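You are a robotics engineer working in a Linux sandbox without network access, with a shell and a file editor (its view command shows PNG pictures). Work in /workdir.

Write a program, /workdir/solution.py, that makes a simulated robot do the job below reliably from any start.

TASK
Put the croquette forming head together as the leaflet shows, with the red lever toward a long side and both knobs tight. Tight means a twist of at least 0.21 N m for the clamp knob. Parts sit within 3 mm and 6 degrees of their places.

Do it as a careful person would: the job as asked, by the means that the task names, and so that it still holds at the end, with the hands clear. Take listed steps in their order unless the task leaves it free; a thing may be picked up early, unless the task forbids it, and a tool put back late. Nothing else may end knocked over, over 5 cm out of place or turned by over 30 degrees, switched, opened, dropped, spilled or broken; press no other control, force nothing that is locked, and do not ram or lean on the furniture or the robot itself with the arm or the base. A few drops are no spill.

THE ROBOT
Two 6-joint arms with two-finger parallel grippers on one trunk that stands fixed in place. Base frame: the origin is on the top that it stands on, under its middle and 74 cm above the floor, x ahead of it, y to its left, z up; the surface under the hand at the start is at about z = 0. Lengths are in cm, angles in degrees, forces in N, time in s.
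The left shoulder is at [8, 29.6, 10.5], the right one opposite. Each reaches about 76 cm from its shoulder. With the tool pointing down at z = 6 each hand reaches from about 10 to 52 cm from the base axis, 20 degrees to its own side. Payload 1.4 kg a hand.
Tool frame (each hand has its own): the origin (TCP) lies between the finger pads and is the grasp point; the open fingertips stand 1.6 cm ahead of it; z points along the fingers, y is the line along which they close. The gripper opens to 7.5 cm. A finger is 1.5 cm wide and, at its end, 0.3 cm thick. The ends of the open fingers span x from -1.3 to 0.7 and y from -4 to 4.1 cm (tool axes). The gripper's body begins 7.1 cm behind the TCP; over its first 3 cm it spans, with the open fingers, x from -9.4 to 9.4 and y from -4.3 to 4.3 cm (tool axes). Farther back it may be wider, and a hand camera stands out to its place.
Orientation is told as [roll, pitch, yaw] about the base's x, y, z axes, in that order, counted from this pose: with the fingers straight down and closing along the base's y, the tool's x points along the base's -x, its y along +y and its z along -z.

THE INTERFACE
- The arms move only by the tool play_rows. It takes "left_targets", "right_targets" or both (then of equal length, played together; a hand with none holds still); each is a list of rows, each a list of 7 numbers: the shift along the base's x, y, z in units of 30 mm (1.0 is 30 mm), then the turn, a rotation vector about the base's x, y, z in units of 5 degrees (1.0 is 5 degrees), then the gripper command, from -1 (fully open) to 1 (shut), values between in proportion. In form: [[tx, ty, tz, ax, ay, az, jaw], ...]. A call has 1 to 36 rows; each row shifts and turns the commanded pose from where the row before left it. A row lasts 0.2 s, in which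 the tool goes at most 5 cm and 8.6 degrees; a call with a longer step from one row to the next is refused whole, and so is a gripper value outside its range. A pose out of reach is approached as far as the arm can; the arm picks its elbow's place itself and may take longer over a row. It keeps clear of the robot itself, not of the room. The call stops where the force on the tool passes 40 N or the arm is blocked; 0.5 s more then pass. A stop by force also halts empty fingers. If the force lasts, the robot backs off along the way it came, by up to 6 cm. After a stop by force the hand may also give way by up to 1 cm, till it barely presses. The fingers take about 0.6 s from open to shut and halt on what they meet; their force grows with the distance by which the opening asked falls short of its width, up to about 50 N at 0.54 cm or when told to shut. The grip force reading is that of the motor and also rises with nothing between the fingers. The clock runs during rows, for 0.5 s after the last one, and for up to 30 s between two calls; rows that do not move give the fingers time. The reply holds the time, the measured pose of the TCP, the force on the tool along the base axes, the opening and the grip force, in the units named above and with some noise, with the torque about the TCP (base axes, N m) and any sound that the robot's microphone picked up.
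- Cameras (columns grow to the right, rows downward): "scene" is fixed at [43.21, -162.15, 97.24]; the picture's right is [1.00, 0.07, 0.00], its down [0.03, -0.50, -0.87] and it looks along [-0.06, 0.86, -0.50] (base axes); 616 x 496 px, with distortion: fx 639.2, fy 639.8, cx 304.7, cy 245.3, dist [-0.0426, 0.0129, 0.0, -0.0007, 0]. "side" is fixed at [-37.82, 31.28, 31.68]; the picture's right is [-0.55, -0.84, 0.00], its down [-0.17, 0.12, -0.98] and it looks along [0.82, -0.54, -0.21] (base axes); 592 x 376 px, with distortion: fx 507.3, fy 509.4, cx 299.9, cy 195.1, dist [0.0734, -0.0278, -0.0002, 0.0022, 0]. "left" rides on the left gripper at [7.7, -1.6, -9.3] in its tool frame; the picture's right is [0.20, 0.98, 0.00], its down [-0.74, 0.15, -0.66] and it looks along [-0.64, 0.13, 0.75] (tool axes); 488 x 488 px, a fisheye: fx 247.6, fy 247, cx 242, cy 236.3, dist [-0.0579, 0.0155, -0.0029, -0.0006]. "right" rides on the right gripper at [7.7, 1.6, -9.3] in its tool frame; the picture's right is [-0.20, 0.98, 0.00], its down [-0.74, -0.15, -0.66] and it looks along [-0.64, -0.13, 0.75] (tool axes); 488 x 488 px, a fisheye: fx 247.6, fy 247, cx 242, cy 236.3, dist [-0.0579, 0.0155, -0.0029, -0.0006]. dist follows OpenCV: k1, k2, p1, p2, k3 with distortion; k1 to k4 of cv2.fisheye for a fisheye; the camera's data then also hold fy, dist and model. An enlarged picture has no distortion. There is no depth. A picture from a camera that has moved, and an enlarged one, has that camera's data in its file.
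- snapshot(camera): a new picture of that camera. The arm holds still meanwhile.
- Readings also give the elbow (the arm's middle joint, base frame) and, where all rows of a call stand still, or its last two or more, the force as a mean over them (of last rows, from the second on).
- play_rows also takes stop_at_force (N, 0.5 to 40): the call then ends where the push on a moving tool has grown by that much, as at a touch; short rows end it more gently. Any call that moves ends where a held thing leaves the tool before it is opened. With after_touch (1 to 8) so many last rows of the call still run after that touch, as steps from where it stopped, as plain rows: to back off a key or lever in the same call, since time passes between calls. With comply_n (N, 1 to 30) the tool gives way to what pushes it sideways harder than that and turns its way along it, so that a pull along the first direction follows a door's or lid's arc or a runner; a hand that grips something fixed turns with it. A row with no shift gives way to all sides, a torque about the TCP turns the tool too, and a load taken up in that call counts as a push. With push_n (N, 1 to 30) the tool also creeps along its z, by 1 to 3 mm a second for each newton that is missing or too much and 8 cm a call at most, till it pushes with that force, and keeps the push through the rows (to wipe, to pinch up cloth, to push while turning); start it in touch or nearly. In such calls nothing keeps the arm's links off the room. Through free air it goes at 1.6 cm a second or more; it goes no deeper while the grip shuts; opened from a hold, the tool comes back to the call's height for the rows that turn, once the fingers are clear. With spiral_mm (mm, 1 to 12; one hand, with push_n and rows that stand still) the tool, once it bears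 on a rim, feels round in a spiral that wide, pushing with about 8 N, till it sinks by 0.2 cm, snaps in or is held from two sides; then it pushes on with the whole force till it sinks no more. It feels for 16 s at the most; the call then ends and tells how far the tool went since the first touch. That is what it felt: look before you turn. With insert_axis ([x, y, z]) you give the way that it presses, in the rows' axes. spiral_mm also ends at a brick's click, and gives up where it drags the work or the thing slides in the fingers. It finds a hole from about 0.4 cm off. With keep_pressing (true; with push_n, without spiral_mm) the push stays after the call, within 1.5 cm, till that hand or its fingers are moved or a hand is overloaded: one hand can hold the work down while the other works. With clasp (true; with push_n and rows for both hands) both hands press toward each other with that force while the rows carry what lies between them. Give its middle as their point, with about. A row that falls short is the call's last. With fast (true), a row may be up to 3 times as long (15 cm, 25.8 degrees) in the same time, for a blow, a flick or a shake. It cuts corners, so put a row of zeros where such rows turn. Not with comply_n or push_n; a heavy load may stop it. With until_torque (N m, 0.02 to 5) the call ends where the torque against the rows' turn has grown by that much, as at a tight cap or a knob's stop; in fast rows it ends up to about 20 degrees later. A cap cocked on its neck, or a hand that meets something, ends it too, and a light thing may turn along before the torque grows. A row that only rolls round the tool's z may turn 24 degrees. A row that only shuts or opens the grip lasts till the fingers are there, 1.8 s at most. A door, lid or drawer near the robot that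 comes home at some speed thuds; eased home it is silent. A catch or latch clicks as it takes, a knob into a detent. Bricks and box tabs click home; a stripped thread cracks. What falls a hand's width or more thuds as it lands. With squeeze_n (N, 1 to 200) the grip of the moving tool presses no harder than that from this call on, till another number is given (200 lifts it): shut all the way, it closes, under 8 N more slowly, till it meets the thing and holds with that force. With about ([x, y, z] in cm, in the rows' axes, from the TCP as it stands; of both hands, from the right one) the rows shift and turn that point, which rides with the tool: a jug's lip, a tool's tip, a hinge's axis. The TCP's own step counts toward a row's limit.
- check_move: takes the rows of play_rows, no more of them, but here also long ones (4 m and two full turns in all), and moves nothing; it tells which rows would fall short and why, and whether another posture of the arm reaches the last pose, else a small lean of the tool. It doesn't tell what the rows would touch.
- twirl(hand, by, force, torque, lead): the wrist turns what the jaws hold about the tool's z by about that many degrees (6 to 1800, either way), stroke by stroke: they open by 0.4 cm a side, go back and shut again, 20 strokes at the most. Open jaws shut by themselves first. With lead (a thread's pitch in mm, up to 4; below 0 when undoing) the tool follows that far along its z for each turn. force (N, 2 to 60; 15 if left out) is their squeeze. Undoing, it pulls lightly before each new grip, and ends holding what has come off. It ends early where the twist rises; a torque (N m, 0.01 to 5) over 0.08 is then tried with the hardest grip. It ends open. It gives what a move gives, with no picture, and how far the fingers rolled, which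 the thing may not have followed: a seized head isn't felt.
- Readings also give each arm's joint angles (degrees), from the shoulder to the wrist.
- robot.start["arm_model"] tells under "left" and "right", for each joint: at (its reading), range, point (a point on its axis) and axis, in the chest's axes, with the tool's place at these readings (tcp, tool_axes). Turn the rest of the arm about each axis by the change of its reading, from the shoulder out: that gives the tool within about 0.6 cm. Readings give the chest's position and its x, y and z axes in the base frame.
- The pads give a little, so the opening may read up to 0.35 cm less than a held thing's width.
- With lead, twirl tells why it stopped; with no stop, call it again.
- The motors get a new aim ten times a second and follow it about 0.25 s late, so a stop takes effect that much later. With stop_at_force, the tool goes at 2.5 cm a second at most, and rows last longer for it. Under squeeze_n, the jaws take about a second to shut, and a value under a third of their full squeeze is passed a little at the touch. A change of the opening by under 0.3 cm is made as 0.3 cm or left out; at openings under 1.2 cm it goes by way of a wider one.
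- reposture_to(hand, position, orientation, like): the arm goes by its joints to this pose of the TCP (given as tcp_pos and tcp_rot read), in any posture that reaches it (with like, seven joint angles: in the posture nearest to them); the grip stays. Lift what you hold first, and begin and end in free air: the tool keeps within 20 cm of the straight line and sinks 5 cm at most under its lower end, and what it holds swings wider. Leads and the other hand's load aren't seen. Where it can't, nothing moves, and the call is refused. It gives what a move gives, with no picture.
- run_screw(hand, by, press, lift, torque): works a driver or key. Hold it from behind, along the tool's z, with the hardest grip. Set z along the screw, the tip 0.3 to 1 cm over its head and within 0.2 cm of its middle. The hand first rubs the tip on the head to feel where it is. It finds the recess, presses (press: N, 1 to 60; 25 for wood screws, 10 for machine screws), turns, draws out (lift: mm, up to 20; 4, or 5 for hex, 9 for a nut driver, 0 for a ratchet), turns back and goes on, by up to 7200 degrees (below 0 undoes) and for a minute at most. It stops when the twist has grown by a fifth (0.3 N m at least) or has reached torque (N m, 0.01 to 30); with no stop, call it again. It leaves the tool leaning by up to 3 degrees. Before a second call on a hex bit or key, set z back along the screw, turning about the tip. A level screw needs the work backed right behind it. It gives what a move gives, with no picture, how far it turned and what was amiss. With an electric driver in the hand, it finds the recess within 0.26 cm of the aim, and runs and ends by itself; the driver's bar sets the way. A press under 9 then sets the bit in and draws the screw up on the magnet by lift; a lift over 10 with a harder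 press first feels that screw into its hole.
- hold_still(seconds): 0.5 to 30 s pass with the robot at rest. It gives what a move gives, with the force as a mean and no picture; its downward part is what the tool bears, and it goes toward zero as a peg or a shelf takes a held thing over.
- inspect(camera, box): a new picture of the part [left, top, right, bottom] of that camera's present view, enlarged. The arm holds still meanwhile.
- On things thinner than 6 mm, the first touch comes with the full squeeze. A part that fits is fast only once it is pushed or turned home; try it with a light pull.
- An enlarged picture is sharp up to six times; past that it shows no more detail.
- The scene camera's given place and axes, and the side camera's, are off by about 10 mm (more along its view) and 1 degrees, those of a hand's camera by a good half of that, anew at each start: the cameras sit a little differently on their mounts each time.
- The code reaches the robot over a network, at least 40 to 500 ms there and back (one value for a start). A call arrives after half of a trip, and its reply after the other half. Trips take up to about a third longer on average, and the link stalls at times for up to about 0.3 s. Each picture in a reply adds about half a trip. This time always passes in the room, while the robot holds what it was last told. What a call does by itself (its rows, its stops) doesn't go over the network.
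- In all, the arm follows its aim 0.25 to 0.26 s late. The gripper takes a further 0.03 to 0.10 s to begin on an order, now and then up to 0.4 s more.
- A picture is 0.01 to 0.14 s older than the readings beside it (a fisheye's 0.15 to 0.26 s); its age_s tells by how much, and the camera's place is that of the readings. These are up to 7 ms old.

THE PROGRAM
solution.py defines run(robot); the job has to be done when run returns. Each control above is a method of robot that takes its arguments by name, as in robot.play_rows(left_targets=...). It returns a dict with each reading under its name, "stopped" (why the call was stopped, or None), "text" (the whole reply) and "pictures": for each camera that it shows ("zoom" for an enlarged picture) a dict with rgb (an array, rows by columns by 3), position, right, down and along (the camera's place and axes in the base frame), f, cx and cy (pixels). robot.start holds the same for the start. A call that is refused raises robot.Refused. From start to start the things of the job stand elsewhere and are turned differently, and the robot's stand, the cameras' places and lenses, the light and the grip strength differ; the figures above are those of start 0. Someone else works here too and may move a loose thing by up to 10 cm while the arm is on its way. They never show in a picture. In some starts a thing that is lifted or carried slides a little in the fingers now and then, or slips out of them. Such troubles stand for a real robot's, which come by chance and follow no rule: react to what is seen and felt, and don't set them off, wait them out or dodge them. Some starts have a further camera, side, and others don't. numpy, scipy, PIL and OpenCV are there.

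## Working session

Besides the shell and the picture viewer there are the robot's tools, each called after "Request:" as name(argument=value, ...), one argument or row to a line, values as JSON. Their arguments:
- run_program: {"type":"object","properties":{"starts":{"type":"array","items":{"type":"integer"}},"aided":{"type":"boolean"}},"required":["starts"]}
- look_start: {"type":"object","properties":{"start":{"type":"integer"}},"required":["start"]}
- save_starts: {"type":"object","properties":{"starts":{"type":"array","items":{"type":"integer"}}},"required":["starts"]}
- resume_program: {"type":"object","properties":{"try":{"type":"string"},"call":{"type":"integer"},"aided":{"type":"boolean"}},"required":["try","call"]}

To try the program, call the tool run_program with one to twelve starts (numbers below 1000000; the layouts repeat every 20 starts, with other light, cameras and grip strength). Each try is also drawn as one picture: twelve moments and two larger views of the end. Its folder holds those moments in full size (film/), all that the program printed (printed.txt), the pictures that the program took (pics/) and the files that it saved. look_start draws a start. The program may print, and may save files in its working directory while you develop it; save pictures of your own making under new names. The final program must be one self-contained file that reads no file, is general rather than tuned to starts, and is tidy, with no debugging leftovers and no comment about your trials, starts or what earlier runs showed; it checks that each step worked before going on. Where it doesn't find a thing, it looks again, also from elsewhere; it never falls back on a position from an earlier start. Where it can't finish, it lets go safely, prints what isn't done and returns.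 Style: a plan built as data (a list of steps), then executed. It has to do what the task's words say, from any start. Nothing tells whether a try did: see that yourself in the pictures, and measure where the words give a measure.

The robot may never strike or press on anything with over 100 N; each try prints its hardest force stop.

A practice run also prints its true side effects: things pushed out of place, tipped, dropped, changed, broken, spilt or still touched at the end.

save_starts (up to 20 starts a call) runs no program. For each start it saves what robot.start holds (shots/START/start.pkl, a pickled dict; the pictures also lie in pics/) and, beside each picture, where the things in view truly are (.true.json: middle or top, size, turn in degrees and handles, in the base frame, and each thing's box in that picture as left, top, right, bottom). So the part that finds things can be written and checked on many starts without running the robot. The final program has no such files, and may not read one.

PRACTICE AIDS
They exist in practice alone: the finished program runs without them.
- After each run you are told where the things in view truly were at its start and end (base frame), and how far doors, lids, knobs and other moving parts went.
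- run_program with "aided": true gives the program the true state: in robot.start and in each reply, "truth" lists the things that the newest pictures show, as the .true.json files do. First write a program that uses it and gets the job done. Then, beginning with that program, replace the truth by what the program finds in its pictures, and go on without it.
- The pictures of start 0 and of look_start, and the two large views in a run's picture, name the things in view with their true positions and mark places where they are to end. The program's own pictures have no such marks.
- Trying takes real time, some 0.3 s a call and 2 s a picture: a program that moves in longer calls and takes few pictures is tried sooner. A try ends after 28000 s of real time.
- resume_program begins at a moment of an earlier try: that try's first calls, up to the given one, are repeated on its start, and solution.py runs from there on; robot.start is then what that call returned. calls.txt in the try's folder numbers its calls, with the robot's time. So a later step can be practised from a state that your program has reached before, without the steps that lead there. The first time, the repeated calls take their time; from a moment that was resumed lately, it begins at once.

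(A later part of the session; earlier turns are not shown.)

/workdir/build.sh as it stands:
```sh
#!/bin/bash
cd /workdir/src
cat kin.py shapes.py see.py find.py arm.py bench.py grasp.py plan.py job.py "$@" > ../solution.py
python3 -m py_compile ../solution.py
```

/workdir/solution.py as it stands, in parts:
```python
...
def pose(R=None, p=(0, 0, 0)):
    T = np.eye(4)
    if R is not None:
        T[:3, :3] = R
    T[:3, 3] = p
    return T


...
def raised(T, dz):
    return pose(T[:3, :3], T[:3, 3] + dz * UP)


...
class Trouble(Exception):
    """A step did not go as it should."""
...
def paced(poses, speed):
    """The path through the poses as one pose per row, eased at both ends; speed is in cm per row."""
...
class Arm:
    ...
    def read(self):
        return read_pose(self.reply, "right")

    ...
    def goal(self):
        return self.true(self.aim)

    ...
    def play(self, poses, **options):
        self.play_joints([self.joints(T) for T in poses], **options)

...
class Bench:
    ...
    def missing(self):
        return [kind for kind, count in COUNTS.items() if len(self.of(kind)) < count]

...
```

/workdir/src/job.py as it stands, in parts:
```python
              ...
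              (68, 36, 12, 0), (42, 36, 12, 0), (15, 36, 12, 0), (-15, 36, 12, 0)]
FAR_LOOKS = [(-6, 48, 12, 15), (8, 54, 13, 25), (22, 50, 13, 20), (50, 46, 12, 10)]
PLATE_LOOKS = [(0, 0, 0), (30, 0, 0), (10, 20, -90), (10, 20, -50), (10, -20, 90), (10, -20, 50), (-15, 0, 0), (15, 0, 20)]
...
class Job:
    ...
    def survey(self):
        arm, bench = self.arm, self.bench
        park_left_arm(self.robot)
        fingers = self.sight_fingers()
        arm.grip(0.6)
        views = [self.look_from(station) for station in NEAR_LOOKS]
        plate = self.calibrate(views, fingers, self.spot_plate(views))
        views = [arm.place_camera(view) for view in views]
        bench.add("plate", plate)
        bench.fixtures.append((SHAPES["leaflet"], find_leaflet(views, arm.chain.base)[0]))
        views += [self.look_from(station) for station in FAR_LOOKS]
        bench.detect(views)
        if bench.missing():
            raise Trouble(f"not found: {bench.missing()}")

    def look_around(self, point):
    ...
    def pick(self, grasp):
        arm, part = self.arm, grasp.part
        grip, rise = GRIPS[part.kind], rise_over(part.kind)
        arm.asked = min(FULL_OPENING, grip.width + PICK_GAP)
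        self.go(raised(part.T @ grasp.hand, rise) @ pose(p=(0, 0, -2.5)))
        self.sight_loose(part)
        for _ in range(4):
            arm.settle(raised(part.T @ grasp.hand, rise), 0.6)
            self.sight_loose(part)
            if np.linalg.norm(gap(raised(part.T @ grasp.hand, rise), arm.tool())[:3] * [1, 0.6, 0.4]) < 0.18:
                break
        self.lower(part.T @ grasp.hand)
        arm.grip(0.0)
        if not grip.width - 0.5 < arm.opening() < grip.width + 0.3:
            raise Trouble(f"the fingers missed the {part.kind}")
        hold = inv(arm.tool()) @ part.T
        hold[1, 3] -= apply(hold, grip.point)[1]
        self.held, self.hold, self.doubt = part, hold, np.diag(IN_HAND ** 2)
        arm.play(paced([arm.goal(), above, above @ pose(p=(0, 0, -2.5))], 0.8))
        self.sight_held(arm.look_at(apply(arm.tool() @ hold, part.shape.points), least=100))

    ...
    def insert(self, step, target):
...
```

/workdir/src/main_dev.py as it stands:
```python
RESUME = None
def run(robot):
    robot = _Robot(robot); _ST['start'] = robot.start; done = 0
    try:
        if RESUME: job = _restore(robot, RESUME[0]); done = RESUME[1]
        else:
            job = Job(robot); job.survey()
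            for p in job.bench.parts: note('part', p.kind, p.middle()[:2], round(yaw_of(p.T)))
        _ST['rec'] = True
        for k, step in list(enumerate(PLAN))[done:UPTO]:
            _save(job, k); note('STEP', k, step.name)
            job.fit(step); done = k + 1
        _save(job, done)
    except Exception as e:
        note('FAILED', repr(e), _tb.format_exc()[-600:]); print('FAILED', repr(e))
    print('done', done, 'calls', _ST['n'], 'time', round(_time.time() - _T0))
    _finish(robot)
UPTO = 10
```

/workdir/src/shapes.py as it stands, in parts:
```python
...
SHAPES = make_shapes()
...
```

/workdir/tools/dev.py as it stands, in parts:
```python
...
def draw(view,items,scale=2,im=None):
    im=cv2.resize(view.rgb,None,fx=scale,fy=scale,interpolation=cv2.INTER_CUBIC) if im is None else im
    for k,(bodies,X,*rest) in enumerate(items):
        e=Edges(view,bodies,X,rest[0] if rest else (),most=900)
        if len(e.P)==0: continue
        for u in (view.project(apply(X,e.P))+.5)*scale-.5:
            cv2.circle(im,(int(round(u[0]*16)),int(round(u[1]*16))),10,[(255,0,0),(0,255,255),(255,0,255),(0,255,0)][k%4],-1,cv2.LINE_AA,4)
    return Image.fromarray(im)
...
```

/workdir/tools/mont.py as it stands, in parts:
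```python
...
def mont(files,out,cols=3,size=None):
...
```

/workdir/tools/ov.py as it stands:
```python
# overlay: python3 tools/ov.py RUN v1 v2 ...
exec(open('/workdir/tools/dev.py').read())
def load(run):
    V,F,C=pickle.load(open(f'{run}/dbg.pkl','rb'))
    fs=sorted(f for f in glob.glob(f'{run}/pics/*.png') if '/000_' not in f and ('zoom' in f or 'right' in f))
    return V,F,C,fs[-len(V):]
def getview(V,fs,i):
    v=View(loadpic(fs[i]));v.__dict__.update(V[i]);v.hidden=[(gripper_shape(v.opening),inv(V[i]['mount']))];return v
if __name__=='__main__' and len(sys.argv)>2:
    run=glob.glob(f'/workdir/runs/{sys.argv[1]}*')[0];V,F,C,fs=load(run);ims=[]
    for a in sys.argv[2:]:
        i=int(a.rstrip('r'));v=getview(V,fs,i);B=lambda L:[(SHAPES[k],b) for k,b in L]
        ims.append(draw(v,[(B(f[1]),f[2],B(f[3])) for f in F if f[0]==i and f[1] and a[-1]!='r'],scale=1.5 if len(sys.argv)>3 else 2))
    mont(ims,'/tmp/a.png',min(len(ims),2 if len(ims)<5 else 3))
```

Request:
run_program(
  starts=[0,5,4,8,15,3],
  aided=true,
)

```text
start 0: the program ran to its end; ended at 120 s after 53 calls; force stops 0; side effects: fh jaw5 is still touched; picture: runs/013_start0/film.png
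truly, at the start (base frame, cm): forming head plate middle [46.4, -19.6, 3.6], turned -47.0 degrees; iris jaw middle [26.9, -16.0, 1.5], turned -10.0 degrees; iris jaw middle [22.2, 13.5, 1.5], turned -157.0 degrees; iris jaw middle [34.5, -26.8, 1.5], turned -51.0 degrees; iris jaw middle [19.4, -24.0, 1.5], turned -50.0 degrees; iris jaw middle [37.2, -5.9, 1.5], turned -114.0 degrees; iris jaw middle [17.6, 3.3, 1.5], turned 127.0 degrees; drive ring middle [55.5, -37.0, 1.7], turned 128.0 degrees; bridge plate middle [28.1, -36.5, 0.5], turned -54.0 degrees; dough nozzle middle [63.2, -17.0, 1.7], turned -35.0 degrees; filling tube middle [65.5, -22.4, 2.2], turned -57.0 degrees; spacer sleeve middle [50.6, -8.5, 1.6], turned -139.0 degrees; spacer sleeve middle [44.9, -33.3, 1.6], turned 29.0 degrees; clamp knob middle [38.4, 5.9, 0.9], turned 59.0 degrees; clamp knob middle [26.8, 1.6, 0.9], turned 175.0 degrees; forming head leaflet middle [56.6, 11.5, 13.3], turned -44.0 degrees
truly, at the end (base frame, cm): forming head plate middle [46.4, -19.6, 3.6], turned -47.0 degrees; iris jaw middle [26.9, -16.0, 1.5], turned -10.0 degrees; iris jaw middle [22.2, 13.5, 1.5], turned -157.0 degrees; iris jaw middle [34.5, -26.8, 1.5], turned -51.0 degrees; iris jaw middle [19.4, -24.0, 1.5], turned -50.0 degrees; iris jaw middle [37.2, -5.9, 1.5], turned -114.0 degrees; iris jaw middle [17.5, 3.5, 1.5], turned 128.0 degrees; drive ring middle [55.5, -37.0, 1.7], turned 128.0 degrees; bridge plate middle [28.1, -36.5, 0.5], turned -54.0 degrees; dough nozzle middle [63.2, -17.0, 1.7], turned -35.0 degrees; filling tube middle [65.5, -22.4, 2.2], turned -57.0 degrees; spacer sleeve middle [50.6, -8.5, 1.6], turned -139.0 degrees; spacer sleeve middle [44.9, -33.3,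 1.6], turned 29.0 degrees; clamp knob middle [38.4, 5.9, 0.9], turned 59.0 degrees; clamp knob middle [26.8, 1.6, 0.9], turned 175.0 degrees; forming head leaflet middle [56.6, 11.5, 13.3], turned -44.0 degrees
FAILED NameError("name 'above' is not defined")
done 0 calls 53 time 173

start 5: the program ran to its end; ended at 120 s after 52 calls; force stops 0; side effects: fh jaw0 is still touched; picture: runs/013_start5/film.png
truly, at the start (base frame, cm): forming head plate middle [36.1, -13.5, 3.6], turned -48.0 degrees; iris jaw middle [12.6, -15.3, 1.5], turned 110.0 degrees; iris jaw middle [33.5, 13.3, 1.5], turned -151.0 degrees; iris jaw middle [18.6, -2.1, 1.5], turned 46.0 degrees; iris jaw middle [25.9, 6.0, 1.5], turned 35.0 degrees; iris jaw middle [10.9, 12.6, 1.5], turned -18.0 degrees; iris jaw middle [50.3, -4.0, 1.5], turned -133.0 degrees; drive ring middle [51.0, -23.6, 1.7], turned 137.0 degrees; bridge plate middle [30.3, -38.6, 0.5], turned 147.0 degrees; dough nozzle middle [58.2, -13.4, 1.7], turned 174.0 degrees; filling tube middle [56.5, -6.8, 2.2], turned 28.0 degrees; spacer sleeve middle [61.0, -25.8, 1.6], turned 93.0 degrees; spacer sleeve middle [20.7, -13.1, 1.6], turned -107.0 degrees; clamp knob middle [24.1, -17.3, 0.9], turned 156.0 degrees; clamp knob middle [44.0, 0.5, 0.9], turned 142.0 degrees; forming head leaflet middle [53.6, 16.9, 13.3], turned -45.0 degrees
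truly, at the end (base frame, cm): forming head plate middle [36.1, -13.5, 3.6], turned -48.0 degrees; iris jaw middle [12.6, -15.3, 1.5], turned 110.0 degrees; iris jaw middle [33.5, 13.3, 1.5], turned -151.0 degrees; iris jaw middle [18.6, -2.1, 1.5], turned 46.0 degrees; iris jaw middle [25.9, 6.0, 1.5], turned 35.0 degrees; iris jaw middle [10.9, 12.6, 1.5], turned -18.0 degrees; iris jaw middle [50.3, -4.0, 1.5], turned -133.0 degrees; drive ring middle [51.0, -23.6, 1.7], turned 137.0 degrees; bridge plate middle [30.3, -38.6, 0.5], turned 147.0 degrees; dough nozzle middle [58.2, -13.4, 1.7], turned 174.0 degrees; filling tube middle [56.5, -6.8, 2.2], turned 28.0 degrees; spacer sleeve middle [61.0, -25.8, 1.6], turned 93.0 degrees; spacer sleeve middle [20.7, -13.1, 1.6], turned -107.0 degrees; clamp knob middle [24.1, -17.3, 0.9], turned 156.0 degrees; clamp knob middle [44.0, 0.5, 0.9], turned 142.0 degrees
FAILED NameError("name 'above' is not defined")
done 0 calls 52 time 159

start 4: the program ran to its end; ended at 86 s after 46 calls; force stops 0; side effects: none; picture: runs/013_start4/film.png
truly, at the start (base frame, cm): forming head plate middle [45.2, -30.2, 3.6], turned -43.0 degrees; iris jaw middle [29.5, -3.8, 1.5], turned 144.0 degrees; iris jaw middle [35.9, 1.5, 1.5], turned 52.0 degrees; iris jaw middle [25.1, -10.3, 1.5], turned 133.0 degrees; iris jaw middle [28.2, -22.9, 1.5], turned 39.0 degrees; iris jaw middle [33.7, -15.7, 1.5], turned -124.0 degrees; iris jaw middle [42.2, -4.8, 1.5], turned 151.0 degrees; drive ring middle [61.3, -39.9, 1.7], turned 131.0 degrees; bridge plate middle [27.0, -43.6, 0.5], turned 7.0 degrees; dough nozzle middle [61.3, -24.3, 1.7], turned -49.0 degrees; filling tube middle [56.1,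 -19.1, 2.2], turned -61.0 degrees; spacer sleeve middle [48.4, -44.7, 1.6], turned -179.0 degrees; spacer sleeve middle [41.6, -55.5, 1.6], turned 146.0 degrees; clamp knob middle [23.6, -27.9, 0.9], turned 165.0 degrees; clamp knob middle [46.3, -12.2, 0.9], turned 172.0 degrees; forming head leaflet middle [61.7, 2.1, 13.3], turned -45.0 degrees
truly, at the end (base frame, cm): forming head plate middle [45.2, -30.2, 3.6], turned -43.0 degrees; iris jaw middle [29.5, -3.8, 1.5], turned 144.0 degrees; iris jaw middle [35.9, 1.5, 1.5], turned 52.0 degrees; iris jaw middle [25.1, -10.3, 1.5], turned 133.0 degrees; iris jaw middle [28.2, -22.9, 1.5], turned 39.0 degrees; iris jaw middle [33.7, -15.7, 1.5], turned -124.0 degrees; iris jaw middle [42.2, -4.8, 1.5], turned 151.0 degrees; drive ring middle [61.3, -39.9, 1.7], turned 131.0 degrees; bridge plate middle [27.0, -43.6, 0.5], turned 7.0 degrees; dough nozzle middle [61.3, -24.3, 1.7], turned -49.0 degrees; filling tube middle [56.1, -19.1, 2.2], turned -61.0 degrees; spacer sleeve middle [48.4, -44.7, 1.6], turned -179.0 degrees; spacer sleeve middle [41.6, -55.5, 1.6], turned 146.0 degrees; clamp knob middle [23.6, -27.9, 0.9], turned 165.0 degrees; clamp knob middle [46.3, -12.2, 0.9], turned 172.0 degrees; forming head leaflet middle [61.7, 2.1, 13.3], turned -45.0 degrees
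FAILED Trouble("not found: ['sleeve']")
done 0 calls 46 time 131

start 8: the program ran to its end; ended at 87 s after 46 calls; force stops 0; side effects: none; picture: runs/013_start8/film.png
truly, at the start (base frame, cm): forming head plate middle [50.6, -18.7, 3.6], turned -42.0 degrees; iris jaw middle [17.2, -24.8, 1.5], turned 140.0 degrees; iris jaw middle [34.8, -9.6, 1.5], turned 39.0 degrees; iris jaw middle [25.0, -15.6, 1.5], turned -21.0 degrees; iris jaw middle [29.5, 13.4, 1.5], turned 167.0 degrees; iris jaw middle [44.5, -0.1, 1.5], turned 165.0 degrees; iris jaw middle [35.8, 4.0, 1.5], turned 114.0 degrees; drive ring middle [62.6, -31.8, 1.7], turned 141.0 degrees; bridge plate middle [39.9, -29.1, 0.5], turned -40.0 degrees; dough nozzle middle [51.1, -41.0, 1.7], turned 78.0 degrees; filling tube middle [20.7, -6.3, 2.2], turned 62.0 degrees; spacer sleeve middle [38.3, -47.2, 1.6], turned -98.0 degrees; spacer sleeve middle [51.2, -48.6, 1.6], turned -25.0 degrees; clamp knob middle [38.4, -39.1, 0.9], turned -1.0 degrees; clamp knob middle [74.1, -19.7, 0.9], turned 152.0 degrees; forming head leaflet middle [58.6, 10.2, 13.3], turned -44.0 degrees
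truly, at the end (base frame, cm): forming head plate middle [50.6, -18.7, 3.6], turned -42.0 degrees; iris jaw middle [17.2, -24.8, 1.5], turned 140.0 degrees; iris jaw middle [34.8, -9.6, 1.5], turned 39.0 degrees; iris jaw middle [25.0, -15.6, 1.5], turned -21.0 degrees; iris jaw middle [29.5, 13.4, 1.5], turned 167.0 degrees; iris jaw middle [44.5, -0.1, 1.5], turned 165.0 degrees; iris jaw middle [35.8, 4.0, 1.5], turned 114.0 degrees; drive ring middle [62.6, -31.8, 1.7], turned 141.0 degrees; bridge plate middle [39.9, -29.1, 0.5], turned -40.0 degrees; dough nozzle middle [51.1, -41.0, 1.7], turned 78.0 degrees; filling tube middle [20.7, -6.3, 2.2], turned 62.0 degrees; spacer sleeve middle [38.3, -47.2, 1.6], turned -98.0 degrees; spacer sleeve middle [51.2, -48.6, 1.6], turned -25.0 degrees; clamp knob middle [38.4, -39.1, 0.9], turned -1.0 degrees; clamp knob middle [74.1, -19.7, 0.9], turned 152.0 degrees; forming head leaflet middle [58.6, 10.2, 13.3], turned -44.0 degrees
FAILED Trouble("not found: ['sleeve']")
done 0 calls 46 time 141

start 15: the program ran to its end; ended at 119 s after 52 calls; force stops 0; side effects: fh jaw5 is still touched; picture: runs/013_start15/film.png
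truly, at the start (base frame, cm): forming head plate middle [43.6, -24.4, 3.6], turned -40.0 degrees; iris jaw middle [26.4, -42.5, 1.5], turned -179.0 degrees; iris jaw middle [14.4, -2.0, 1.5], turned 19.0 degrees; iris jaw middle [25.8, -23.5, 1.5], turned -139.0 degrees; iris jaw middle [14.1, -25.0, 1.5], turned 54.0 degrees; iris jaw middle [39.2, -3.4, 1.5], turned -169.0 degrees; iris jaw middle [28.7, -15.1, 1.5], turned -148.0 degrees; drive ring middle [58.3, -35.4, 1.7], turned 135.0 degrees; bridge plate middle [36.6, -34.2, 0.5], turned -45.0 degrees; dough nozzle middle [47.3, -9.8, 1.7], turned -25.0 degrees; filling tube middle [25.2, -8.4, 2.2], turned -133.0 degrees; spacer sleeve middle [53.9, -20.7, 1.6], turned -21.0 degrees; spacer sleeve middle [68.1, -38.1, 1.6], turned -116.0 degrees; clamp knob middle [50.5, -15.8, 0.9], turned -22.0 degrees; clamp knob middle [45.1, -44.8, 0.9], turned -153.0 degrees; forming head leaflet middle [54.0, 8.1, 13.3], turned -44.0 degrees
truly, at the end (base frame, cm): forming head plate middle [43.6, -24.4, 3.6], turned -40.0 degrees; iris jaw middle [26.4, -42.5, 1.5], turned -179.0 degrees; iris jaw middle [14.4, -2.0, 1.5], turned 19.0 degrees; iris jaw middle [25.8, -23.5, 1.5], turned -139.0 degrees; iris jaw middle [14.1, -25.0, 1.5], turned 54.0 degrees; iris jaw middle [39.2, -3.4, 1.5], turned -169.0 degrees; iris jaw middle [28.8, -15.2, 1.5], turned -148.0 degrees; drive ring middle [58.3, -35.4, 1.7], turned 135.0 degrees; bridge plate middle [36.6, -34.2, 0.5], turned -45.0 degrees; dough nozzle middle [47.3, -9.8, 1.7], turned -25.0 degrees; filling tube middle [25.2, -8.4, 2.2], turned -133.0 degrees; spacer sleeve middle [53.9, -20.7, 1.6], turned -21.0 degrees; spacer sleeve middle [68.1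, -38.1, 1.6], turned -116.0 degrees; clamp knob middle [50.5, -15.8, 0.9], turned -22.0 degrees; clamp knob middle [45.1, -44.8, 0.9], turned -153.0 degrees; forming head leaflet middle [54.0, 8.1, 13.3], turned -44.0 degrees
FAILED NameError("name 'above' is not defined")
done 0 calls 52 time 159

start 3: the program ran to its end; ended at 130 s after 53 calls; force stops 0; side effects: fh jaw1 is still touched; picture: runs/013_start3/film.png
truly, at the start (base frame, cm): forming head plate middle [46.1, -14.4, 3.6], turned -117.0 degrees; iris jaw middle [41.5, 8.2, 1.5], turned -30.0 degrees; iris jaw middle [30.3, -9.6, 1.5], turned 81.0 degrees; iris jaw middle [16.9, 11.4, 1.5], turned -27.0 degrees; iris jaw middle [17.4, -2.9, 1.5], turned -142.0 degrees; iris jaw middle [34.1, 2.5, 1.5], turned 74.0 degrees; iris jaw middle [28.4, 10.5, 1.5], turned -120.0 degrees; drive ring middle [54.6, -32.4, 1.7], turned -35.0 degrees; bridge plate middle [26.0, -34.9, 0.5], turned -56.0 degrees; dough nozzle middle [43.8, -41.7, 1.7], turned 77.0 degrees; filling tube middle [15.2, -10.5, 2.2], turned 80.0 degrees; spacer sleeve middle [51.6, -0.4, 1.6], turned -73.0 degrees; spacer sleeve middle [32.0, -26.6, 1.6], turned -62.0 degrees; clamp knob middle [32.1, 16.1, 0.9], turned 51.0 degrees; clamp knob middle [60.8, -18.4, 0.9], turned 67.0 degrees; forming head leaflet middle [53.7, 16.9, 13.3], turned -45.0 degrees
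truly, at the end (base frame, cm): forming head plate middle [46.1, -14.4, 3.6], turned -117.0 degrees; iris jaw middle [41.5, 8.2, 1.5], turned -30.0 degrees; iris jaw middle [30.3, -9.6, 1.5], turned 81.0 degrees; iris jaw middle [16.9, 11.4, 1.5], turned -27.0 degrees; iris jaw middle [17.4, -2.9, 1.5], turned -142.0 degrees; iris jaw middle [34.1, 2.5, 1.5], turned 74.0 degrees; iris jaw middle [28.4, 10.5, 1.5], turned -120.0 degrees; drive ring middle [54.6, -32.4, 1.7], turned -35.0 degrees; bridge plate middle [26.0, -34.9, 0.5], turned -56.0 degrees; dough nozzle middle [43.8, -41.7, 1.7], turned 77.0 degrees; filling tube middle [15.2, -10.5, 2.2], turned 80.0 degrees; spacer sleeve middle [51.6, -0.4, 1.6], turned -73.0 degrees; spacer sleeve middle [32.0, -26.6, 1.6], turned -62.0 degrees; clamp knob middle [32.1, 16.1, 0.9], turned 51.0 degrees; clamp knob middle [60.8, -18.4, 0.9], turned 67.0 degrees; forming head leaflet middle [53.7, 16.9, 13.3], turned -45.0 degrees
FAILED NameError("name 'above' is not defined")
done 0 calls 53 time 163
```

```bash
cd /workdir && cat > tools/names.py <<'E'
import symtable,builtins,sys,ast,re
src=open('/workdir/solution.py').read();top=symtable.symtable(src,'s','exec')
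G={s.get_name() for s in top.get_symbols() if s.is_assigned() or s.is_imported() or s.is_namespace()}|set(dir(builtins))
def walk(t):
    for s in t.get_symbols():
        if s.is_global() and s.is_referenced() and s.get_name() not in G:print('UNDEFINED',s.get_name(),'in',t.get_name())
    for c in t.get_children():walk(c)
walk(top)
tree=ast.parse(src);defs={n.name for n in ast.walk(tree) if isinstance(n,ast.FunctionDef)}|{n.attr for n in ast.walk(tree) if isinstance(n,ast.Attribute) and isinstance(n.ctx,ast.Store)}|G|{t.id for n in ast.walk(tree) if isinstance(n,ast.ClassDef) for a in n.body if isinstance(a,ast.Assign) for tt in a.targets for t in ast.walk(tt) if isinstance(t,ast.Name)}
for n in ast.walk(tree):
    if isinstance(n,ast.Attribute) and n.attr not in defs:
        b=ast.unparse(n.value).split('.')[-1]
        if b in('self','arm','bench','job'):print('NO ATTRIBUTE',b,n.attr,n.lineno)
if len(sys.argv)>1:
    for name in sorted(defs-set(dir(builtins))):
        if len(re.findall(r'\b'+name+r'\b',src))<2 and not name.startswith('__'):print('unused',name)
E
echo 'python3 /workdir/tools/names.py' >> build.sh
python3 - <<'E'
j=open('/workdir/src/job.py').read()
j=j.replace('''        arm.play(paced([arm.goal(), above, above @ pose(p=(0, 0, -2.5))], 0.8))''','''        above = raised(arm.goal(), rise)
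        arm.play(paced([arm.goal(), above, above @ pose(p=(0, 0, -2.5))], 0.8))''')
j=j.replace("FAR_LOOKS = [(-6, 48, 12, 15),","FAR_LOOKS = [(-28, 45, 12, 10), (-8, 51, 12, 20),")
j=j.replace('''        if bench.missing():
            raise Trouble(f"not found: {bench.missing()}")
''','')
open('/workdir/src/job.py','w').write(j)
E
./build.sh debug.py main_dev.py; grep -h calibrate runs/013*/log.txt | awk 'NR%2==0' | cut -c1-170
```

```text
NO ATTRIBUTE self screw 1442
  38   81 calibrate 15 2 [ 0.    0.03  0.46  0.16  2.35 -0.56] [-0.03 -0.3  -0.18  0.13  0.22 -0.33] rms [0.13 0.14 0.11 0.3  0.36 0.19]
  38   91 calibrate 14 2 [0.   0.06 0.51 0.81 1.05 2.64] [-0.09  0.2   0.13 -0.17  0.44  0.34] rms [0.11 0.32 0.19 0.52 0.32 0.27]
  38   96 calibrate 16 2 [ 0.    0.73 -0.2   1.93 -1.56  2.62] [ 0.01  0.1   0.82  0.06 -0.2   0.51] rms [0.55 1.64 0.16 3.54 1.09 0.83]
  38   78 calibrate 15 2 [-0.    0.09  1.03  2.96 -2.38  0.89] [-0.39 -0.19 -0.62 -0.35  0.07 -0.38] rms [0.25 0.81 0.39 1.52 0.48 0.39]
  38   80 calibrate 16 2 [ 0.    0.14  0.34  0.    1.25 -0.  ] [-0.58 -0.43 -0.11  0.23  0.   -0.13] rms [0.1  0.12 0.21 0.55 0.33 0.29]
  38   83 calibrate 14 2 [-0.    0.46 -0.3   0.26  1.77 -0.51] [-0.18  0.05  1.09 -0.07  0.31 -0.03] rms [0.08 0.18 0.18 0.37 0.33 0.16]
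```

Request:
run_program(
  starts=[0,4,8,15],
  aided=true,
)

```text
start 0: the program ran to its end; ended at 347 s after 172 calls; force stops 0; side effects: fh ring is still touched; picture: runs/014_start0/film.png
truly, at the start (base frame, cm): forming head plate middle [46.4, -19.6, 3.6], turned -47.0 degrees; iris jaw middle [26.9, -16.0, 1.5], turned -10.0 degrees; iris jaw middle [22.2, 13.5, 1.5], turned -157.0 degrees; iris jaw middle [34.5, -26.8, 1.5], turned -51.0 degrees; iris jaw middle [19.4, -24.0, 1.5], turned -50.0 degrees; iris jaw middle [37.2, -5.9, 1.5], turned -114.0 degrees; iris jaw middle [17.6, 3.3, 1.5], turned 127.0 degrees; drive ring middle [55.5, -37.0, 1.7], turned 128.0 degrees; bridge plate middle [28.1, -36.5, 0.5], turned -54.0 degrees; dough nozzle middle [63.2, -17.0, 1.7], turned -35.0 degrees; filling tube middle [65.5, -22.4, 2.2], turned -57.0 degrees; spacer sleeve middle [50.6, -8.5, 1.6], turned -139.0 degrees; spacer sleeve middle [44.9, -33.3, 1.6], turned 29.0 degrees; clamp knob middle [38.4, 5.9, 0.9], turned 59.0 degrees; clamp knob middle [26.8, 1.6, 0.9], turned 175.0 degrees; forming head leaflet middle [56.6, 11.5, 13.3], turned -44.0 degrees
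truly, at the end (base frame, cm): forming head plate middle [46.4, -19.6, 3.6], turned -47.0 degrees; iris jaw middle [49.1, -21.2, 3.1], turned -47.0 degrees; iris jaw middle [46.4, -16.6, 3.1], turned 74.0 degrees; iris jaw middle [46.3, -22.8, 3.1], turned -106.0 degrees; iris jaw middle [49.1, -18.1, 3.1], turned 13.0 degrees; iris jaw middle [43.7, -21.2, 3.1], turned -166.0 degrees; iris jaw middle [43.7, -18.0, 3.1], turned 134.0 degrees; drive ring middle [54.5, -37.0, 3.6], turned 131.0 degrees; bridge plate middle [28.1, -36.5, 0.5], turned -54.0 degrees; dough nozzle middle [63.2, -17.0, 1.7], turned -35.0 degrees; filling tube middle [65.5, -22.4, 2.2], turned -57.0 degrees; spacer sleeve middle [50.6, -8.5, 1.6], turned -139.0 degrees; spacer sleeve middle [44.9, -33.3, 1.6], turned 29.0 degrees; clamp knob middle [38.4, 5.9, 0.9], turned 59.0 degrees; clamp knob middle [26.8, 1.6, 0.9], turned 175.0 degrees; forming head leaflet middle [56.6, 11.5, 13.3], turned -44.0 degrees
FAILED Trouble('the ring is not in the hand')
done 6 calls 172 time 507

start 4: the program ran to its end; ended at 359 s after 171 calls; force stops 0; side effects: fh jaw2 is still touched; picture: runs/014_start4/film.png
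truly, at the start (base frame, cm): forming head plate middle [45.2, -30.2, 3.6], turned -43.0 degrees; iris jaw middle [29.5, -3.8, 1.5], turned 144.0 degrees; iris jaw middle [35.9, 1.5, 1.5], turned 52.0 degrees; iris jaw middle [25.1, -10.3, 1.5], turned 133.0 degrees; iris jaw middle [28.2, -22.9, 1.5], turned 39.0 degrees; iris jaw middle [33.7, -15.7, 1.5], turned -124.0 degrees; iris jaw middle [42.2, -4.8, 1.5], turned 151.0 degrees; drive ring middle [61.3, -39.9, 1.7], turned 131.0 degrees; bridge plate middle [27.0, -43.6, 0.5], turned 7.0 degrees; dough nozzle middle [61.3, -24.3, 1.7], turned -49.0 degrees; filling tube middle [56.1, -19.1, 2.2], turned -61.0 degrees; spacer sleeve middle [48.4, -44.7, 1.6], turned -179.0 degrees; spacer sleeve middle [41.6, -55.5, 1.6], turned 146.0 degrees; clamp knob middle [23.6, -27.9, 0.9], turned 165.0 degrees; clamp knob middle [46.3, -12.2, 0.9], turned 172.0 degrees; forming head leaflet middle [61.7, 2.1, 13.3], turned -45.0 degrees
truly, at the end (base frame, cm): forming head plate middle [45.2, -30.2, 3.6], turned -43.0 degrees; iris jaw middle [42.4, -28.8, 3.1], turned 138.0 degrees; iris jaw middle [45.4, -33.3, 3.1], turned -102.0 degrees; iris jaw middle [48.0, -28.5, 4.2], turned 17.0 degrees; iris jaw middle [48.0, -31.6, 3.1], turned -43.0 degrees; iris jaw middle [42.6, -31.9, 3.1], turned -162.0 degrees; iris jaw middle [42.2, -4.8, 1.5], turned 151.0 degrees; drive ring middle [61.3, -39.9, 1.7], turned 131.0 degrees; bridge plate middle [27.0, -43.6, 0.5], turned 7.0 degrees; dough nozzle middle [61.3, -24.3, 1.7], turned -49.0 degrees; filling tube middle [56.1, -19.1, 2.2], turned -61.0 degrees; spacer sleeve middle [48.4, -44.7, 1.6], turned -179.0 degrees; spacer sleeve middle [41.6, -55.5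, 1.6], turned 146.0 degrees; clamp knob middle [23.6, -27.9, 0.9], turned 165.0 degrees; clamp knob middle [46.3, -12.2, 0.9], turned 172.0 degrees; forming head leaflet middle [61.7, 2.1, 13.3], turned -45.0 degrees
FAILED Trouble('the jaw did not go down')
done 4 calls 171 time 519

start 8: the program ran to its end; ended at 405 s after 200 calls; force stops 0; side effects: fh ring is still touched; picture: runs/014_start8/film.png
truly, at the start (base frame, cm): forming head plate middle [50.6, -18.7, 3.6], turned -42.0 degrees; iris jaw middle [17.2, -24.8, 1.5], turned 140.0 degrees; iris jaw middle [34.8, -9.6, 1.5], turned 39.0 degrees; iris jaw middle [25.0, -15.6, 1.5], turned -21.0 degrees; iris jaw middle [29.5, 13.4, 1.5], turned 167.0 degrees; iris jaw middle [44.5, -0.1, 1.5], turned 165.0 degrees; iris jaw middle [35.8, 4.0, 1.5], turned 114.0 degrees; drive ring middle [62.6, -31.8, 1.7], turned 141.0 degrees; bridge plate middle [39.9, -29.1, 0.5], turned -40.0 degrees; dough nozzle middle [51.1, -41.0, 1.7], turned 78.0 degrees; filling tube middle [20.7, -6.3, 2.2], turned 62.0 degrees; spacer sleeve middle [38.3, -47.2, 1.6], turned -98.0 degrees; spacer sleeve middle [51.2, -48.6, 1.6], turned -25.0 degrees; clamp knob middle [38.4, -39.1, 0.9], turned -1.0 degrees; clamp knob middle [74.1, -19.7, 0.9], turned 152.0 degrees; forming head leaflet middle [58.6, 10.2, 13.3], turned -44.0 degrees
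truly, at the end (base frame, cm): forming head plate middle [49.6, -16.0, 3.6], turned -32.0 degrees; iris jaw middle [52.7, -16.8, 3.1], turned -29.0 degrees; iris jaw middle [50.5, -19.1, 3.1], turned -94.0 degrees; iris jaw middle [47.4, -18.4, 3.1], turned -158.0 degrees; iris jaw middle [52.0, -13.9, 3.1], turned 32.0 degrees; iris jaw middle [48.8, -12.9, 3.1], turned 86.0 degrees; iris jaw middle [46.4, -15.3, 3.1], turned 140.0 degrees; drive ring middle [32.7, -9.2, 4.6], turned -134.0 degrees; bridge plate middle [39.9, -29.1, 0.5], turned -40.0 degrees; dough nozzle middle [51.1, -41.0, 1.7], turned 78.0 degrees; filling tube middle [20.7, -6.3, 2.2], turned 62.0 degrees; spacer sleeve middle [38.3, -47.2, 1.6], turned -98.0 degrees; spacer sleeve middle [51.2, -48.6, 1.6], turned -25.0 degrees; clamp knob middle [38.4, -39.1, 0.9], turned -1.0 degrees; clamp knob middle [74.1, -19.7, 0.9], turned 152.0 degrees; forming head leaflet middle [58.6, 10.2, 13.3], turned -44.0 degrees
FAILED Trouble('the ring is not in the hand')
done 6 calls 200 time 581

start 15: the program ran to its end; ended at 295 s after 141 calls; force stops 0; side effects: fh jaw4 is still touched; picture: runs/014_start15/film.png
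truly, at the start (base frame, cm): forming head plate middle [43.6, -24.4, 3.6], turned -40.0 degrees; iris jaw middle [26.4, -42.5, 1.5], turned -179.0 degrees; iris jaw middle [14.4, -2.0, 1.5], turned 19.0 degrees; iris jaw middle [25.8, -23.5, 1.5], turned -139.0 degrees; iris jaw middle [14.1, -25.0, 1.5], turned 54.0 degrees; iris jaw middle [39.2, -3.4, 1.5], turned -169.0 degrees; iris jaw middle [28.7, -15.1, 1.5], turned -148.0 degrees; drive ring middle [58.3, -35.4, 1.7], turned 135.0 degrees; bridge plate middle [36.6, -34.2, 0.5], turned -45.0 degrees; dough nozzle middle [47.3, -9.8, 1.7], turned -25.0 degrees; filling tube middle [25.2, -8.4, 2.2], turned -133.0 degrees; spacer sleeve middle [53.9, -20.7, 1.6], turned -21.0 degrees; spacer sleeve middle [68.1, -38.1, 1.6], turned -116.0 degrees; clamp knob middle [50.5, -15.8, 0.9], turned -22.0 degrees; clamp knob middle [45.1, -44.8, 0.9], turned -153.0 degrees; forming head leaflet middle [54.0, 8.1, 13.3], turned -44.0 degrees
truly, at the end (base frame, cm): forming head plate middle [43.6, -24.4, 3.6], turned -40.0 degrees; iris jaw middle [41.1, -26.3, 3.1], turned -160.0 degrees; iris jaw middle [43.8, -27.6, 3.1], turned -100.0 degrees; iris jaw middle [46.5, -25.7, 3.1], turned -40.0 degrees; iris jaw middle [14.1, -25.0, 1.5], turned 54.0 degrees; iris jaw middle [46.1, -22.7, 4.5], turned 19.0 degrees; iris jaw middle [40.7, -23.2, 3.1], turned 140.0 degrees; drive ring middle [58.3, -35.4, 1.7], turned 135.0 degrees; bridge plate middle [36.6, -34.2, 0.5], turned -45.0 degrees; dough nozzle middle [47.3, -9.8, 1.7], turned -25.0 degrees; filling tube middle [25.2, -8.4, 2.2], turned -133.0 degrees; spacer sleeve middle [53.9, -20.7, 1.6], turned -21.0 degrees; spacer sleeve middle [68.1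, -38.1, 1.6], turned -116.0 degrees; clamp knob middle [50.5, -15.8, 0.9], turned -22.0 degrees; clamp knob middle [45.1, -44.8, 0.9], turned -153.0 degrees; forming head leaflet middle [54.0, 8.1, 13.3], turned -44.0 degrees
FAILED Trouble('the jaw did not go down')
done 4 calls 141 time 426
```

```bash
cd /workdir; cat > tools/tl.sh <<'E'
#!/bin/bash
# tail of a log without the traceback
f=$(ls -d /workdir/runs/$1*| head -1); sed '/FAILED/q' $f/log.txt | tail -${2:-15} | cut -c1-${3:-135} | sed 's/  */ /g'
E
chmod +x tools/tl.sh; for s in 0 8; do tools/tl.sh 014_start$s 9; echo; done; for s in 4 15; do tools/tl.sh 014_start$s 17; echo; done; grep -h -E "MISS|inserted" runs/014_start0/log.txt | cut -c10-100| sed 's/  */ /g'
```

```text
 164 489 fit v60 jaw share 0.71 n 308 [-0.04 -0.08 0.03 0.04 -0.36 0.7 ]
 164 489 STEP 6 drive ring over the pegs
 164 489 pick ring cost 0.8 az/r [-10.87 48.58] q [ -5. 50. 56. 48. 82. -11.] lean 26
 166 493 fit v61 ring share 0.76 n 700 [-0.02 0.12 -0.17 0.08 0.16 -0.24]
 167 497 settle [ 0.03 -0.02 -0.14 0.15 -0.07 0.06] [ 0.7 -0.1 -0.1]
 168 498 fit v62 ring share 0.75 n 700 [ 0.14 -0.14 0.03 0.01 0.05 0.08]
 169 501 lower [-0.12 -0.15 -0.37 0.17 0.14 -0.02] [ 5. -1.1 0.3]
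 172 507 fit v63 ring share 0.19 n 669 [-0.1 -0.05 -0.1 1.33 -5.73 -0.46]
 172 507 FAILED Trouble('the ring is not in the hand') ~~~^^^^^^

 185 549 SEARCH [ 28.66 -13.53 0. ]
 191 561 SEARCHED [] [('ring', array([ 35.15, -10.84]))]
 191 561 pick ring cost 0.7 az/r [33.31 34.86] q [ 42. 22. 100. 57. 88. 54.] lean 0
 193 565 fit v71 ring share 0.69 n 700 [-0.29 -0.15 -0.19 -0.2 0.15 0.02]
 194 568 settle [ 0. -0.09 -0.02 0.13 0.09 -0.4 ] [1.2 0.4 0.7]
 195 570 fit v72 ring share 0.68 n 700 [ 0.05 0.06 0.01 -0.1 -0.04 -0.09]
 197 573 lower [ 0.07 0.05 -0.09 0.35 -0.27 -0.42] [0.1 0.6 0.7]
 200 581 fit v73 ring share 0.19 n 531 [ 0.27 0.05 -0.34 -1.94 3.59 1.22]
 200 581 FAILED Trouble('the ring is not in the hand') ~~~^^^^^^

 163 489 fit v65 jaw share 0.74 n 321 [ 0. 0. -0. 0.08 0.05 0.1 ]
 163 489 fit v65 plate share 0.63 n 700 [-0.05 0.11 0.06 -0.16 -0.12 -0.38]
 163 489 MISS 0.260 [ 0.23 0.11 0.27 0.13 -0.28 0.17]
 164 496 settle [-0.04 -0.14 -0.27 0.09 0.26 -0.14] [1.4 0.4 1.2]
 165 497 fit v66 jaw share 0.72 n 320 [ 0. 0. -0. 0.11 -0.02 -0. ]
 165 497 fit v66 plate share 0.65 n 700 [ 0.04 -0.08 0.08 -0.23 -0.21 0.33]
 165 497 MISS 0.250 [-0.15 -0.17 -0.28 0.05 0.34 -0.47]
 166 503 settle [-0.15 0.06 -0.16 -0.12 0.12 0.24] [-1.9 -0.1 -0.6]
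 167 504 fit v67 jaw share 0.71 n 319 [-0. 0. 0. 0.08 -0.06 0.04]
 167 504 fit v67 plate share 0.62 n 700 [ 0.03 0.01 0.08 -0.13 -0.09 -0.18]
 167 504 MISS 0.142 [-0.11 0.05 -0.14 0.04 0.22 0.38]
 168 509 settle [-0.05 -0.03 0.03 0.05 0.34 0.07] [ 1.3 -0.3 -0.3]
 169 510 fit v68 jaw share 0.72 n 319 [ 0. 0. 0. 0.04 -0.02 0.05]
 169 510 fit v68 plate share 0.62 n 700 [-0.06 0.05 0.1 -0.17 -0.16 -0.02]
 169 510 MISS 0.092 [-0.06 0.07 0.03 0.06 0.35 0.03]
 170 515 settle [ 0.04 0.1 0.09 -0.12 -0.05 0.06] [ 1.2 -0.6 0.7]
 171 519 FAILED Trouble('the jaw did not go down') Traceback (most recent call last):

 133 397 settle [ 0.05 0.11 0.11 0.05 -0.24 0. ] [0.4 0.3 0.2]
 134 399 fit v50 jaw share 0.74 n 306 [ 0.01 0. -0. 0.1 -0.05 0.03]
 134 399 fit v50 plate share 0.61 n 694 [-0.07 0.06 0.08 -0.4 -0.34 0.02]
 134 399 MISS 0.230 [ 0.13 0.19 0.1 -0.28 0.05 -0.06]
 135 406 settle [-0.1 -0.06 -0.11 -0.02 0.16 0.02] [-0.3 0.6 0.1]
 136 407 fit v51 jaw share 0.73 n 306 [-0. 0. -0. 0.09 -0.03 -0.03]
 136 407 fit v51 plate share 0.62 n 669 [ 0.04 -0.03 0.12 -0.25 -0.24 -0.19]
 136 407 MISS 0.159 [-0.13 -0.09 -0.13 0.17 0.17 0.22]
 137 413 settle [-0.05 0.04 -0.02 -0.05 0.05 0.14] [1.1 0.1 0.8]
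 138 414 fit v52 jaw share 0.72 n 305 [ 0. 0. -0. 0.08 -0.02 0. ]
 138 414 fit v52 plate share 0.62 n 696 [-0.05 -0. 0.13 -0.3 -0.39 0.1 ]
 138 414 MISS 0.111 [-0.06 0.09 -0.03 -0.21 0.12 0.03]
 139 420 settle [-0.02 -0.01 -0.02 0.09 0.06 0.03] [ 0.3 -0.3 0.4]
 140 421 fit v53 jaw share 0.72 n 305 [-0. 0. 0. 0.07 -0.05 -0.02]
 140 421 fit v53 plate share 0.62 n 688 [-0.01 0.07 0.07 -0.1 0.01 0.34]
 140 421 MISS 0.043 [ 0.03 0.01 0.05 0.5 0.13 -0.31]
 141 426 FAILED Trouble('the jaw did not go down') Traceback (most recent call last):

 MISS 0.192 [-0.19 0.06 -0.34 0.07 0.16 -0.24]
 MISS 0.069 [ 0.06 -0.03 0.07 -0.06 0.07 -0.08]
 inserted [ 0.02 -0.08 0.05 -0.36 0.27 -0.08] [-0.9 0.8 1.4]
 MISS 0.249 [ 0.09 -0.23 -0.14 0.06 -0.35 0.04]
 MISS 0.078 [-0.08 -0. 0.27 0.23 0.15 -0.16]
 inserted [-0.06 -0.03 0.12 0.18 0.23 -0.06] [0.8 0.8 2.8]
 MISS 0.153 [ 0.1 -0.09 -0.28 0.01 -0.08 -0.29]
 MISS 0.117 [-0.07 -0.09 0.08 -0.07 -0.12 -0.09]
 MISS 0.040 [ 0.04 0. -0.16 -0.13 -0.15 -0.07]
 inserted [ 0.01 -0.01 0.02 -0.11 -0.05 0.03] [2. 0.7 2. ]
 MISS 0.177 [-0.06 -0.17 -0.11 -0.25 -0.27 0.06]
 MISS 0.057 [ 0.05 0.02 -0.05 -0.11 0.16 -0.15]
 inserted [-0.02 0.05 0.02 -0.06 0.24 -0.14] [3.5 0.5 3.3]
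 MISS 0.200 [-0.17 -0.08 -0.11 0.19 0.31 0.51]
 MISS 0.012 [ 0.01 0. -0.2 0.23 0.07 -0.02]
 inserted [-0.08 -0.02 0.1 0.16 0.14 -0.02] [1.3 1.3 2.2]
 MISS 0.147 [0.09 0.1 0.11 0.05 0.44 0.21]
 MISS 0.135 [-0.06 0.1 -0.02 0.24 0.15 0.22]
 MISS 0.078 [ 0.08 0.01 0.16 -0.25 -0.25 0.09]
 inserted [ 0.06 -0.01 0.03 -0.45 -0.34 0.11] [2.1 0.3 3. ]
```

```bash
cd /workdir && tools/tl.sh 014_start8 42 | head -34; python3 - <<'E'
import sys;sys.path.insert(0,'/workdir/tools')
__name__='x'
exec(open('/workdir/tools/ov.py').read())
ims=[]
for run,ids in (('014_start0',(62,63)),('014_start8',(73,)),('014_start15',(53,)),('014_start4',(68,))):
    V,F,C,fs=load('runs/'+run)
    for i in ids:
        v=getview(V,fs,i);B=lambda L:[(SHAPES[k],b) for k,b in L]
        ims.append(draw(v,[(B(f[1]),f[2],B(f[3])) for f in F if f[0]==i and f[1]],scale=1.25))
ims.append(Image.open(sorted(glob.glob('runs/014_start0/film/*'))[-1]).convert('RGB'))
mont(ims,'/tmp/a.png',3)
E
```

```text
 151 454 fit v57 plate share 0.70 n 519 [-0.04 0.05 0.09 0.09 0.19 -0.09]
 151 454 fit v57 jaw share 0.64 n 341 [ 0.02 -0.02 0.06 -0.13 -0.03 0.06]
 151 454 STEP 5 jaw 6 on its pin
 151 454 pick jaw cost 1.4 az/r [37.65 48.56] q [ 37. 48. 55. 64. 80. -36.] lean 14
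 153 460 fit v58 jaw share 0.73 n 386 [ 0.22 -0.06 -0.11 -0.63 -0.23 -0.06]
 154 463 settle [ 0.04 0.01 -0.11 0.17 0.52 -0.17] [2.5 1.6 0.1]
 155 464 fit v59 jaw share 0.70 n 370 [-0.12 0.08 -0.01 0.07 0.04 -0.15]
 156 466 lower [-0.07 0.05 -0.11 -0.19 0.46 0.03] [1.9 1. 0.8]
 159 471 fit v60 jaw share 0.68 n 296 [-0.02 -0.03 -0.01 -0.7 0.08 -0.02]
 159 471 picked w 1.06 hold vs plan [ 0. -0.02 0.09 -0.23 -0.38 0.19]
 161 482 settle [-0.01 0.05 -0.08 -0.24 0.12 0.17] [ 0.6 -0.4 0.5]
 162 484 fit v61 jaw share 0.74 n 296 [-0.01 0.01 0.01 0.03 0.21 0.01]
 162 484 fit v61 plate share 0.64 n 656 [ 0.14 -0.17 0.1 -0.14 0.07 0.18]
 162 484 MISS 0.175 [-0.17 -0.03 -0.17 0.41 0.37 -0.03]
 163 489 settle [-0.02 0.06 -0.03 -0.06 0.11 -0.06] [ 1.8 0.1 -0.2]
 164 490 fit v62 jaw share 0.77 n 296 [-0.01 0. 0.01 0.02 0.08 -0.05]
 164 490 fit v62 plate share 0.67 n 700 [ 0.01 -0.01 0.11 -0.25 0.21 0.06]
 164 490 MISS 0.049 [ 0.04 0.03 -0.05 0.35 0.14 -0.08]
 166 498 inserted [ 0.01 -0.03 0.07 0.04 -0.05 -0.14] [1.6 0.6 1.8]
 169 503 fit v63 plate share 0.68 n 700 [-0.05 0.1 0.11 -0.19 0.09 -0.05]
 169 503 fit v63 jaw share 0.70 n 312 [ 0.06 -0.06 0.05 -0.01 -0.05 0.02]
 169 503 STEP 6 drive ring over the pegs
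 169 503 pick ring cost 1.2 az/r [-4.36 55.55] q [ -0. 56. 50. 38. 75. -16.] lean 38
 171 507 fit v64 ring share 0.75 n 615 [-0.11 0.04 -0.17 -0.05 0.05 -0.29]
 172 510 settle [ 0.06 0.02 -0.02 0.2 0.23 0.13] [ 2.4 -0.3 0.8]
 173 511 fit v65 ring share 0.74 n 606 [ 0.12 -0.14 0.02 -0.1 0.05 0.11]
 174 513 lower [-0.02 -0.08 -0.1 0.12 -0.01 0.09] [ 2.4 1.1 -0.5]
 177 519 fit v66 ring share 0.79 n 598 [ 0.07 -0.06 0.06 -1.82 -4.62 -1.8 ]
 177 519 picked w 1.75 hold vs plan [-0.44 -0.18 -0.5 -3.82 2.13 2.31]
 179 538 settle [ 0.14 0.12 0.5 0.48 -0.66 0.42] [-0.3 0.6 0.1]
 181 543 lower [ 0.25 0.36 0.35 0.95 -1.06 0.26] [0.2 0.2 5.6]
 183 546 pick ring cost 0.8 az/r [36. 28.] q [ 46. 3. 125. 26. 82. -12.] lean 26
 185 549 fit v67 ring share 0.23 n 700 [-0.15 -0.19 0.01 -0.36 -0.17 -0.2 ]
 185 549 SEARCH [ 28.66 -13.53 0. ]
```

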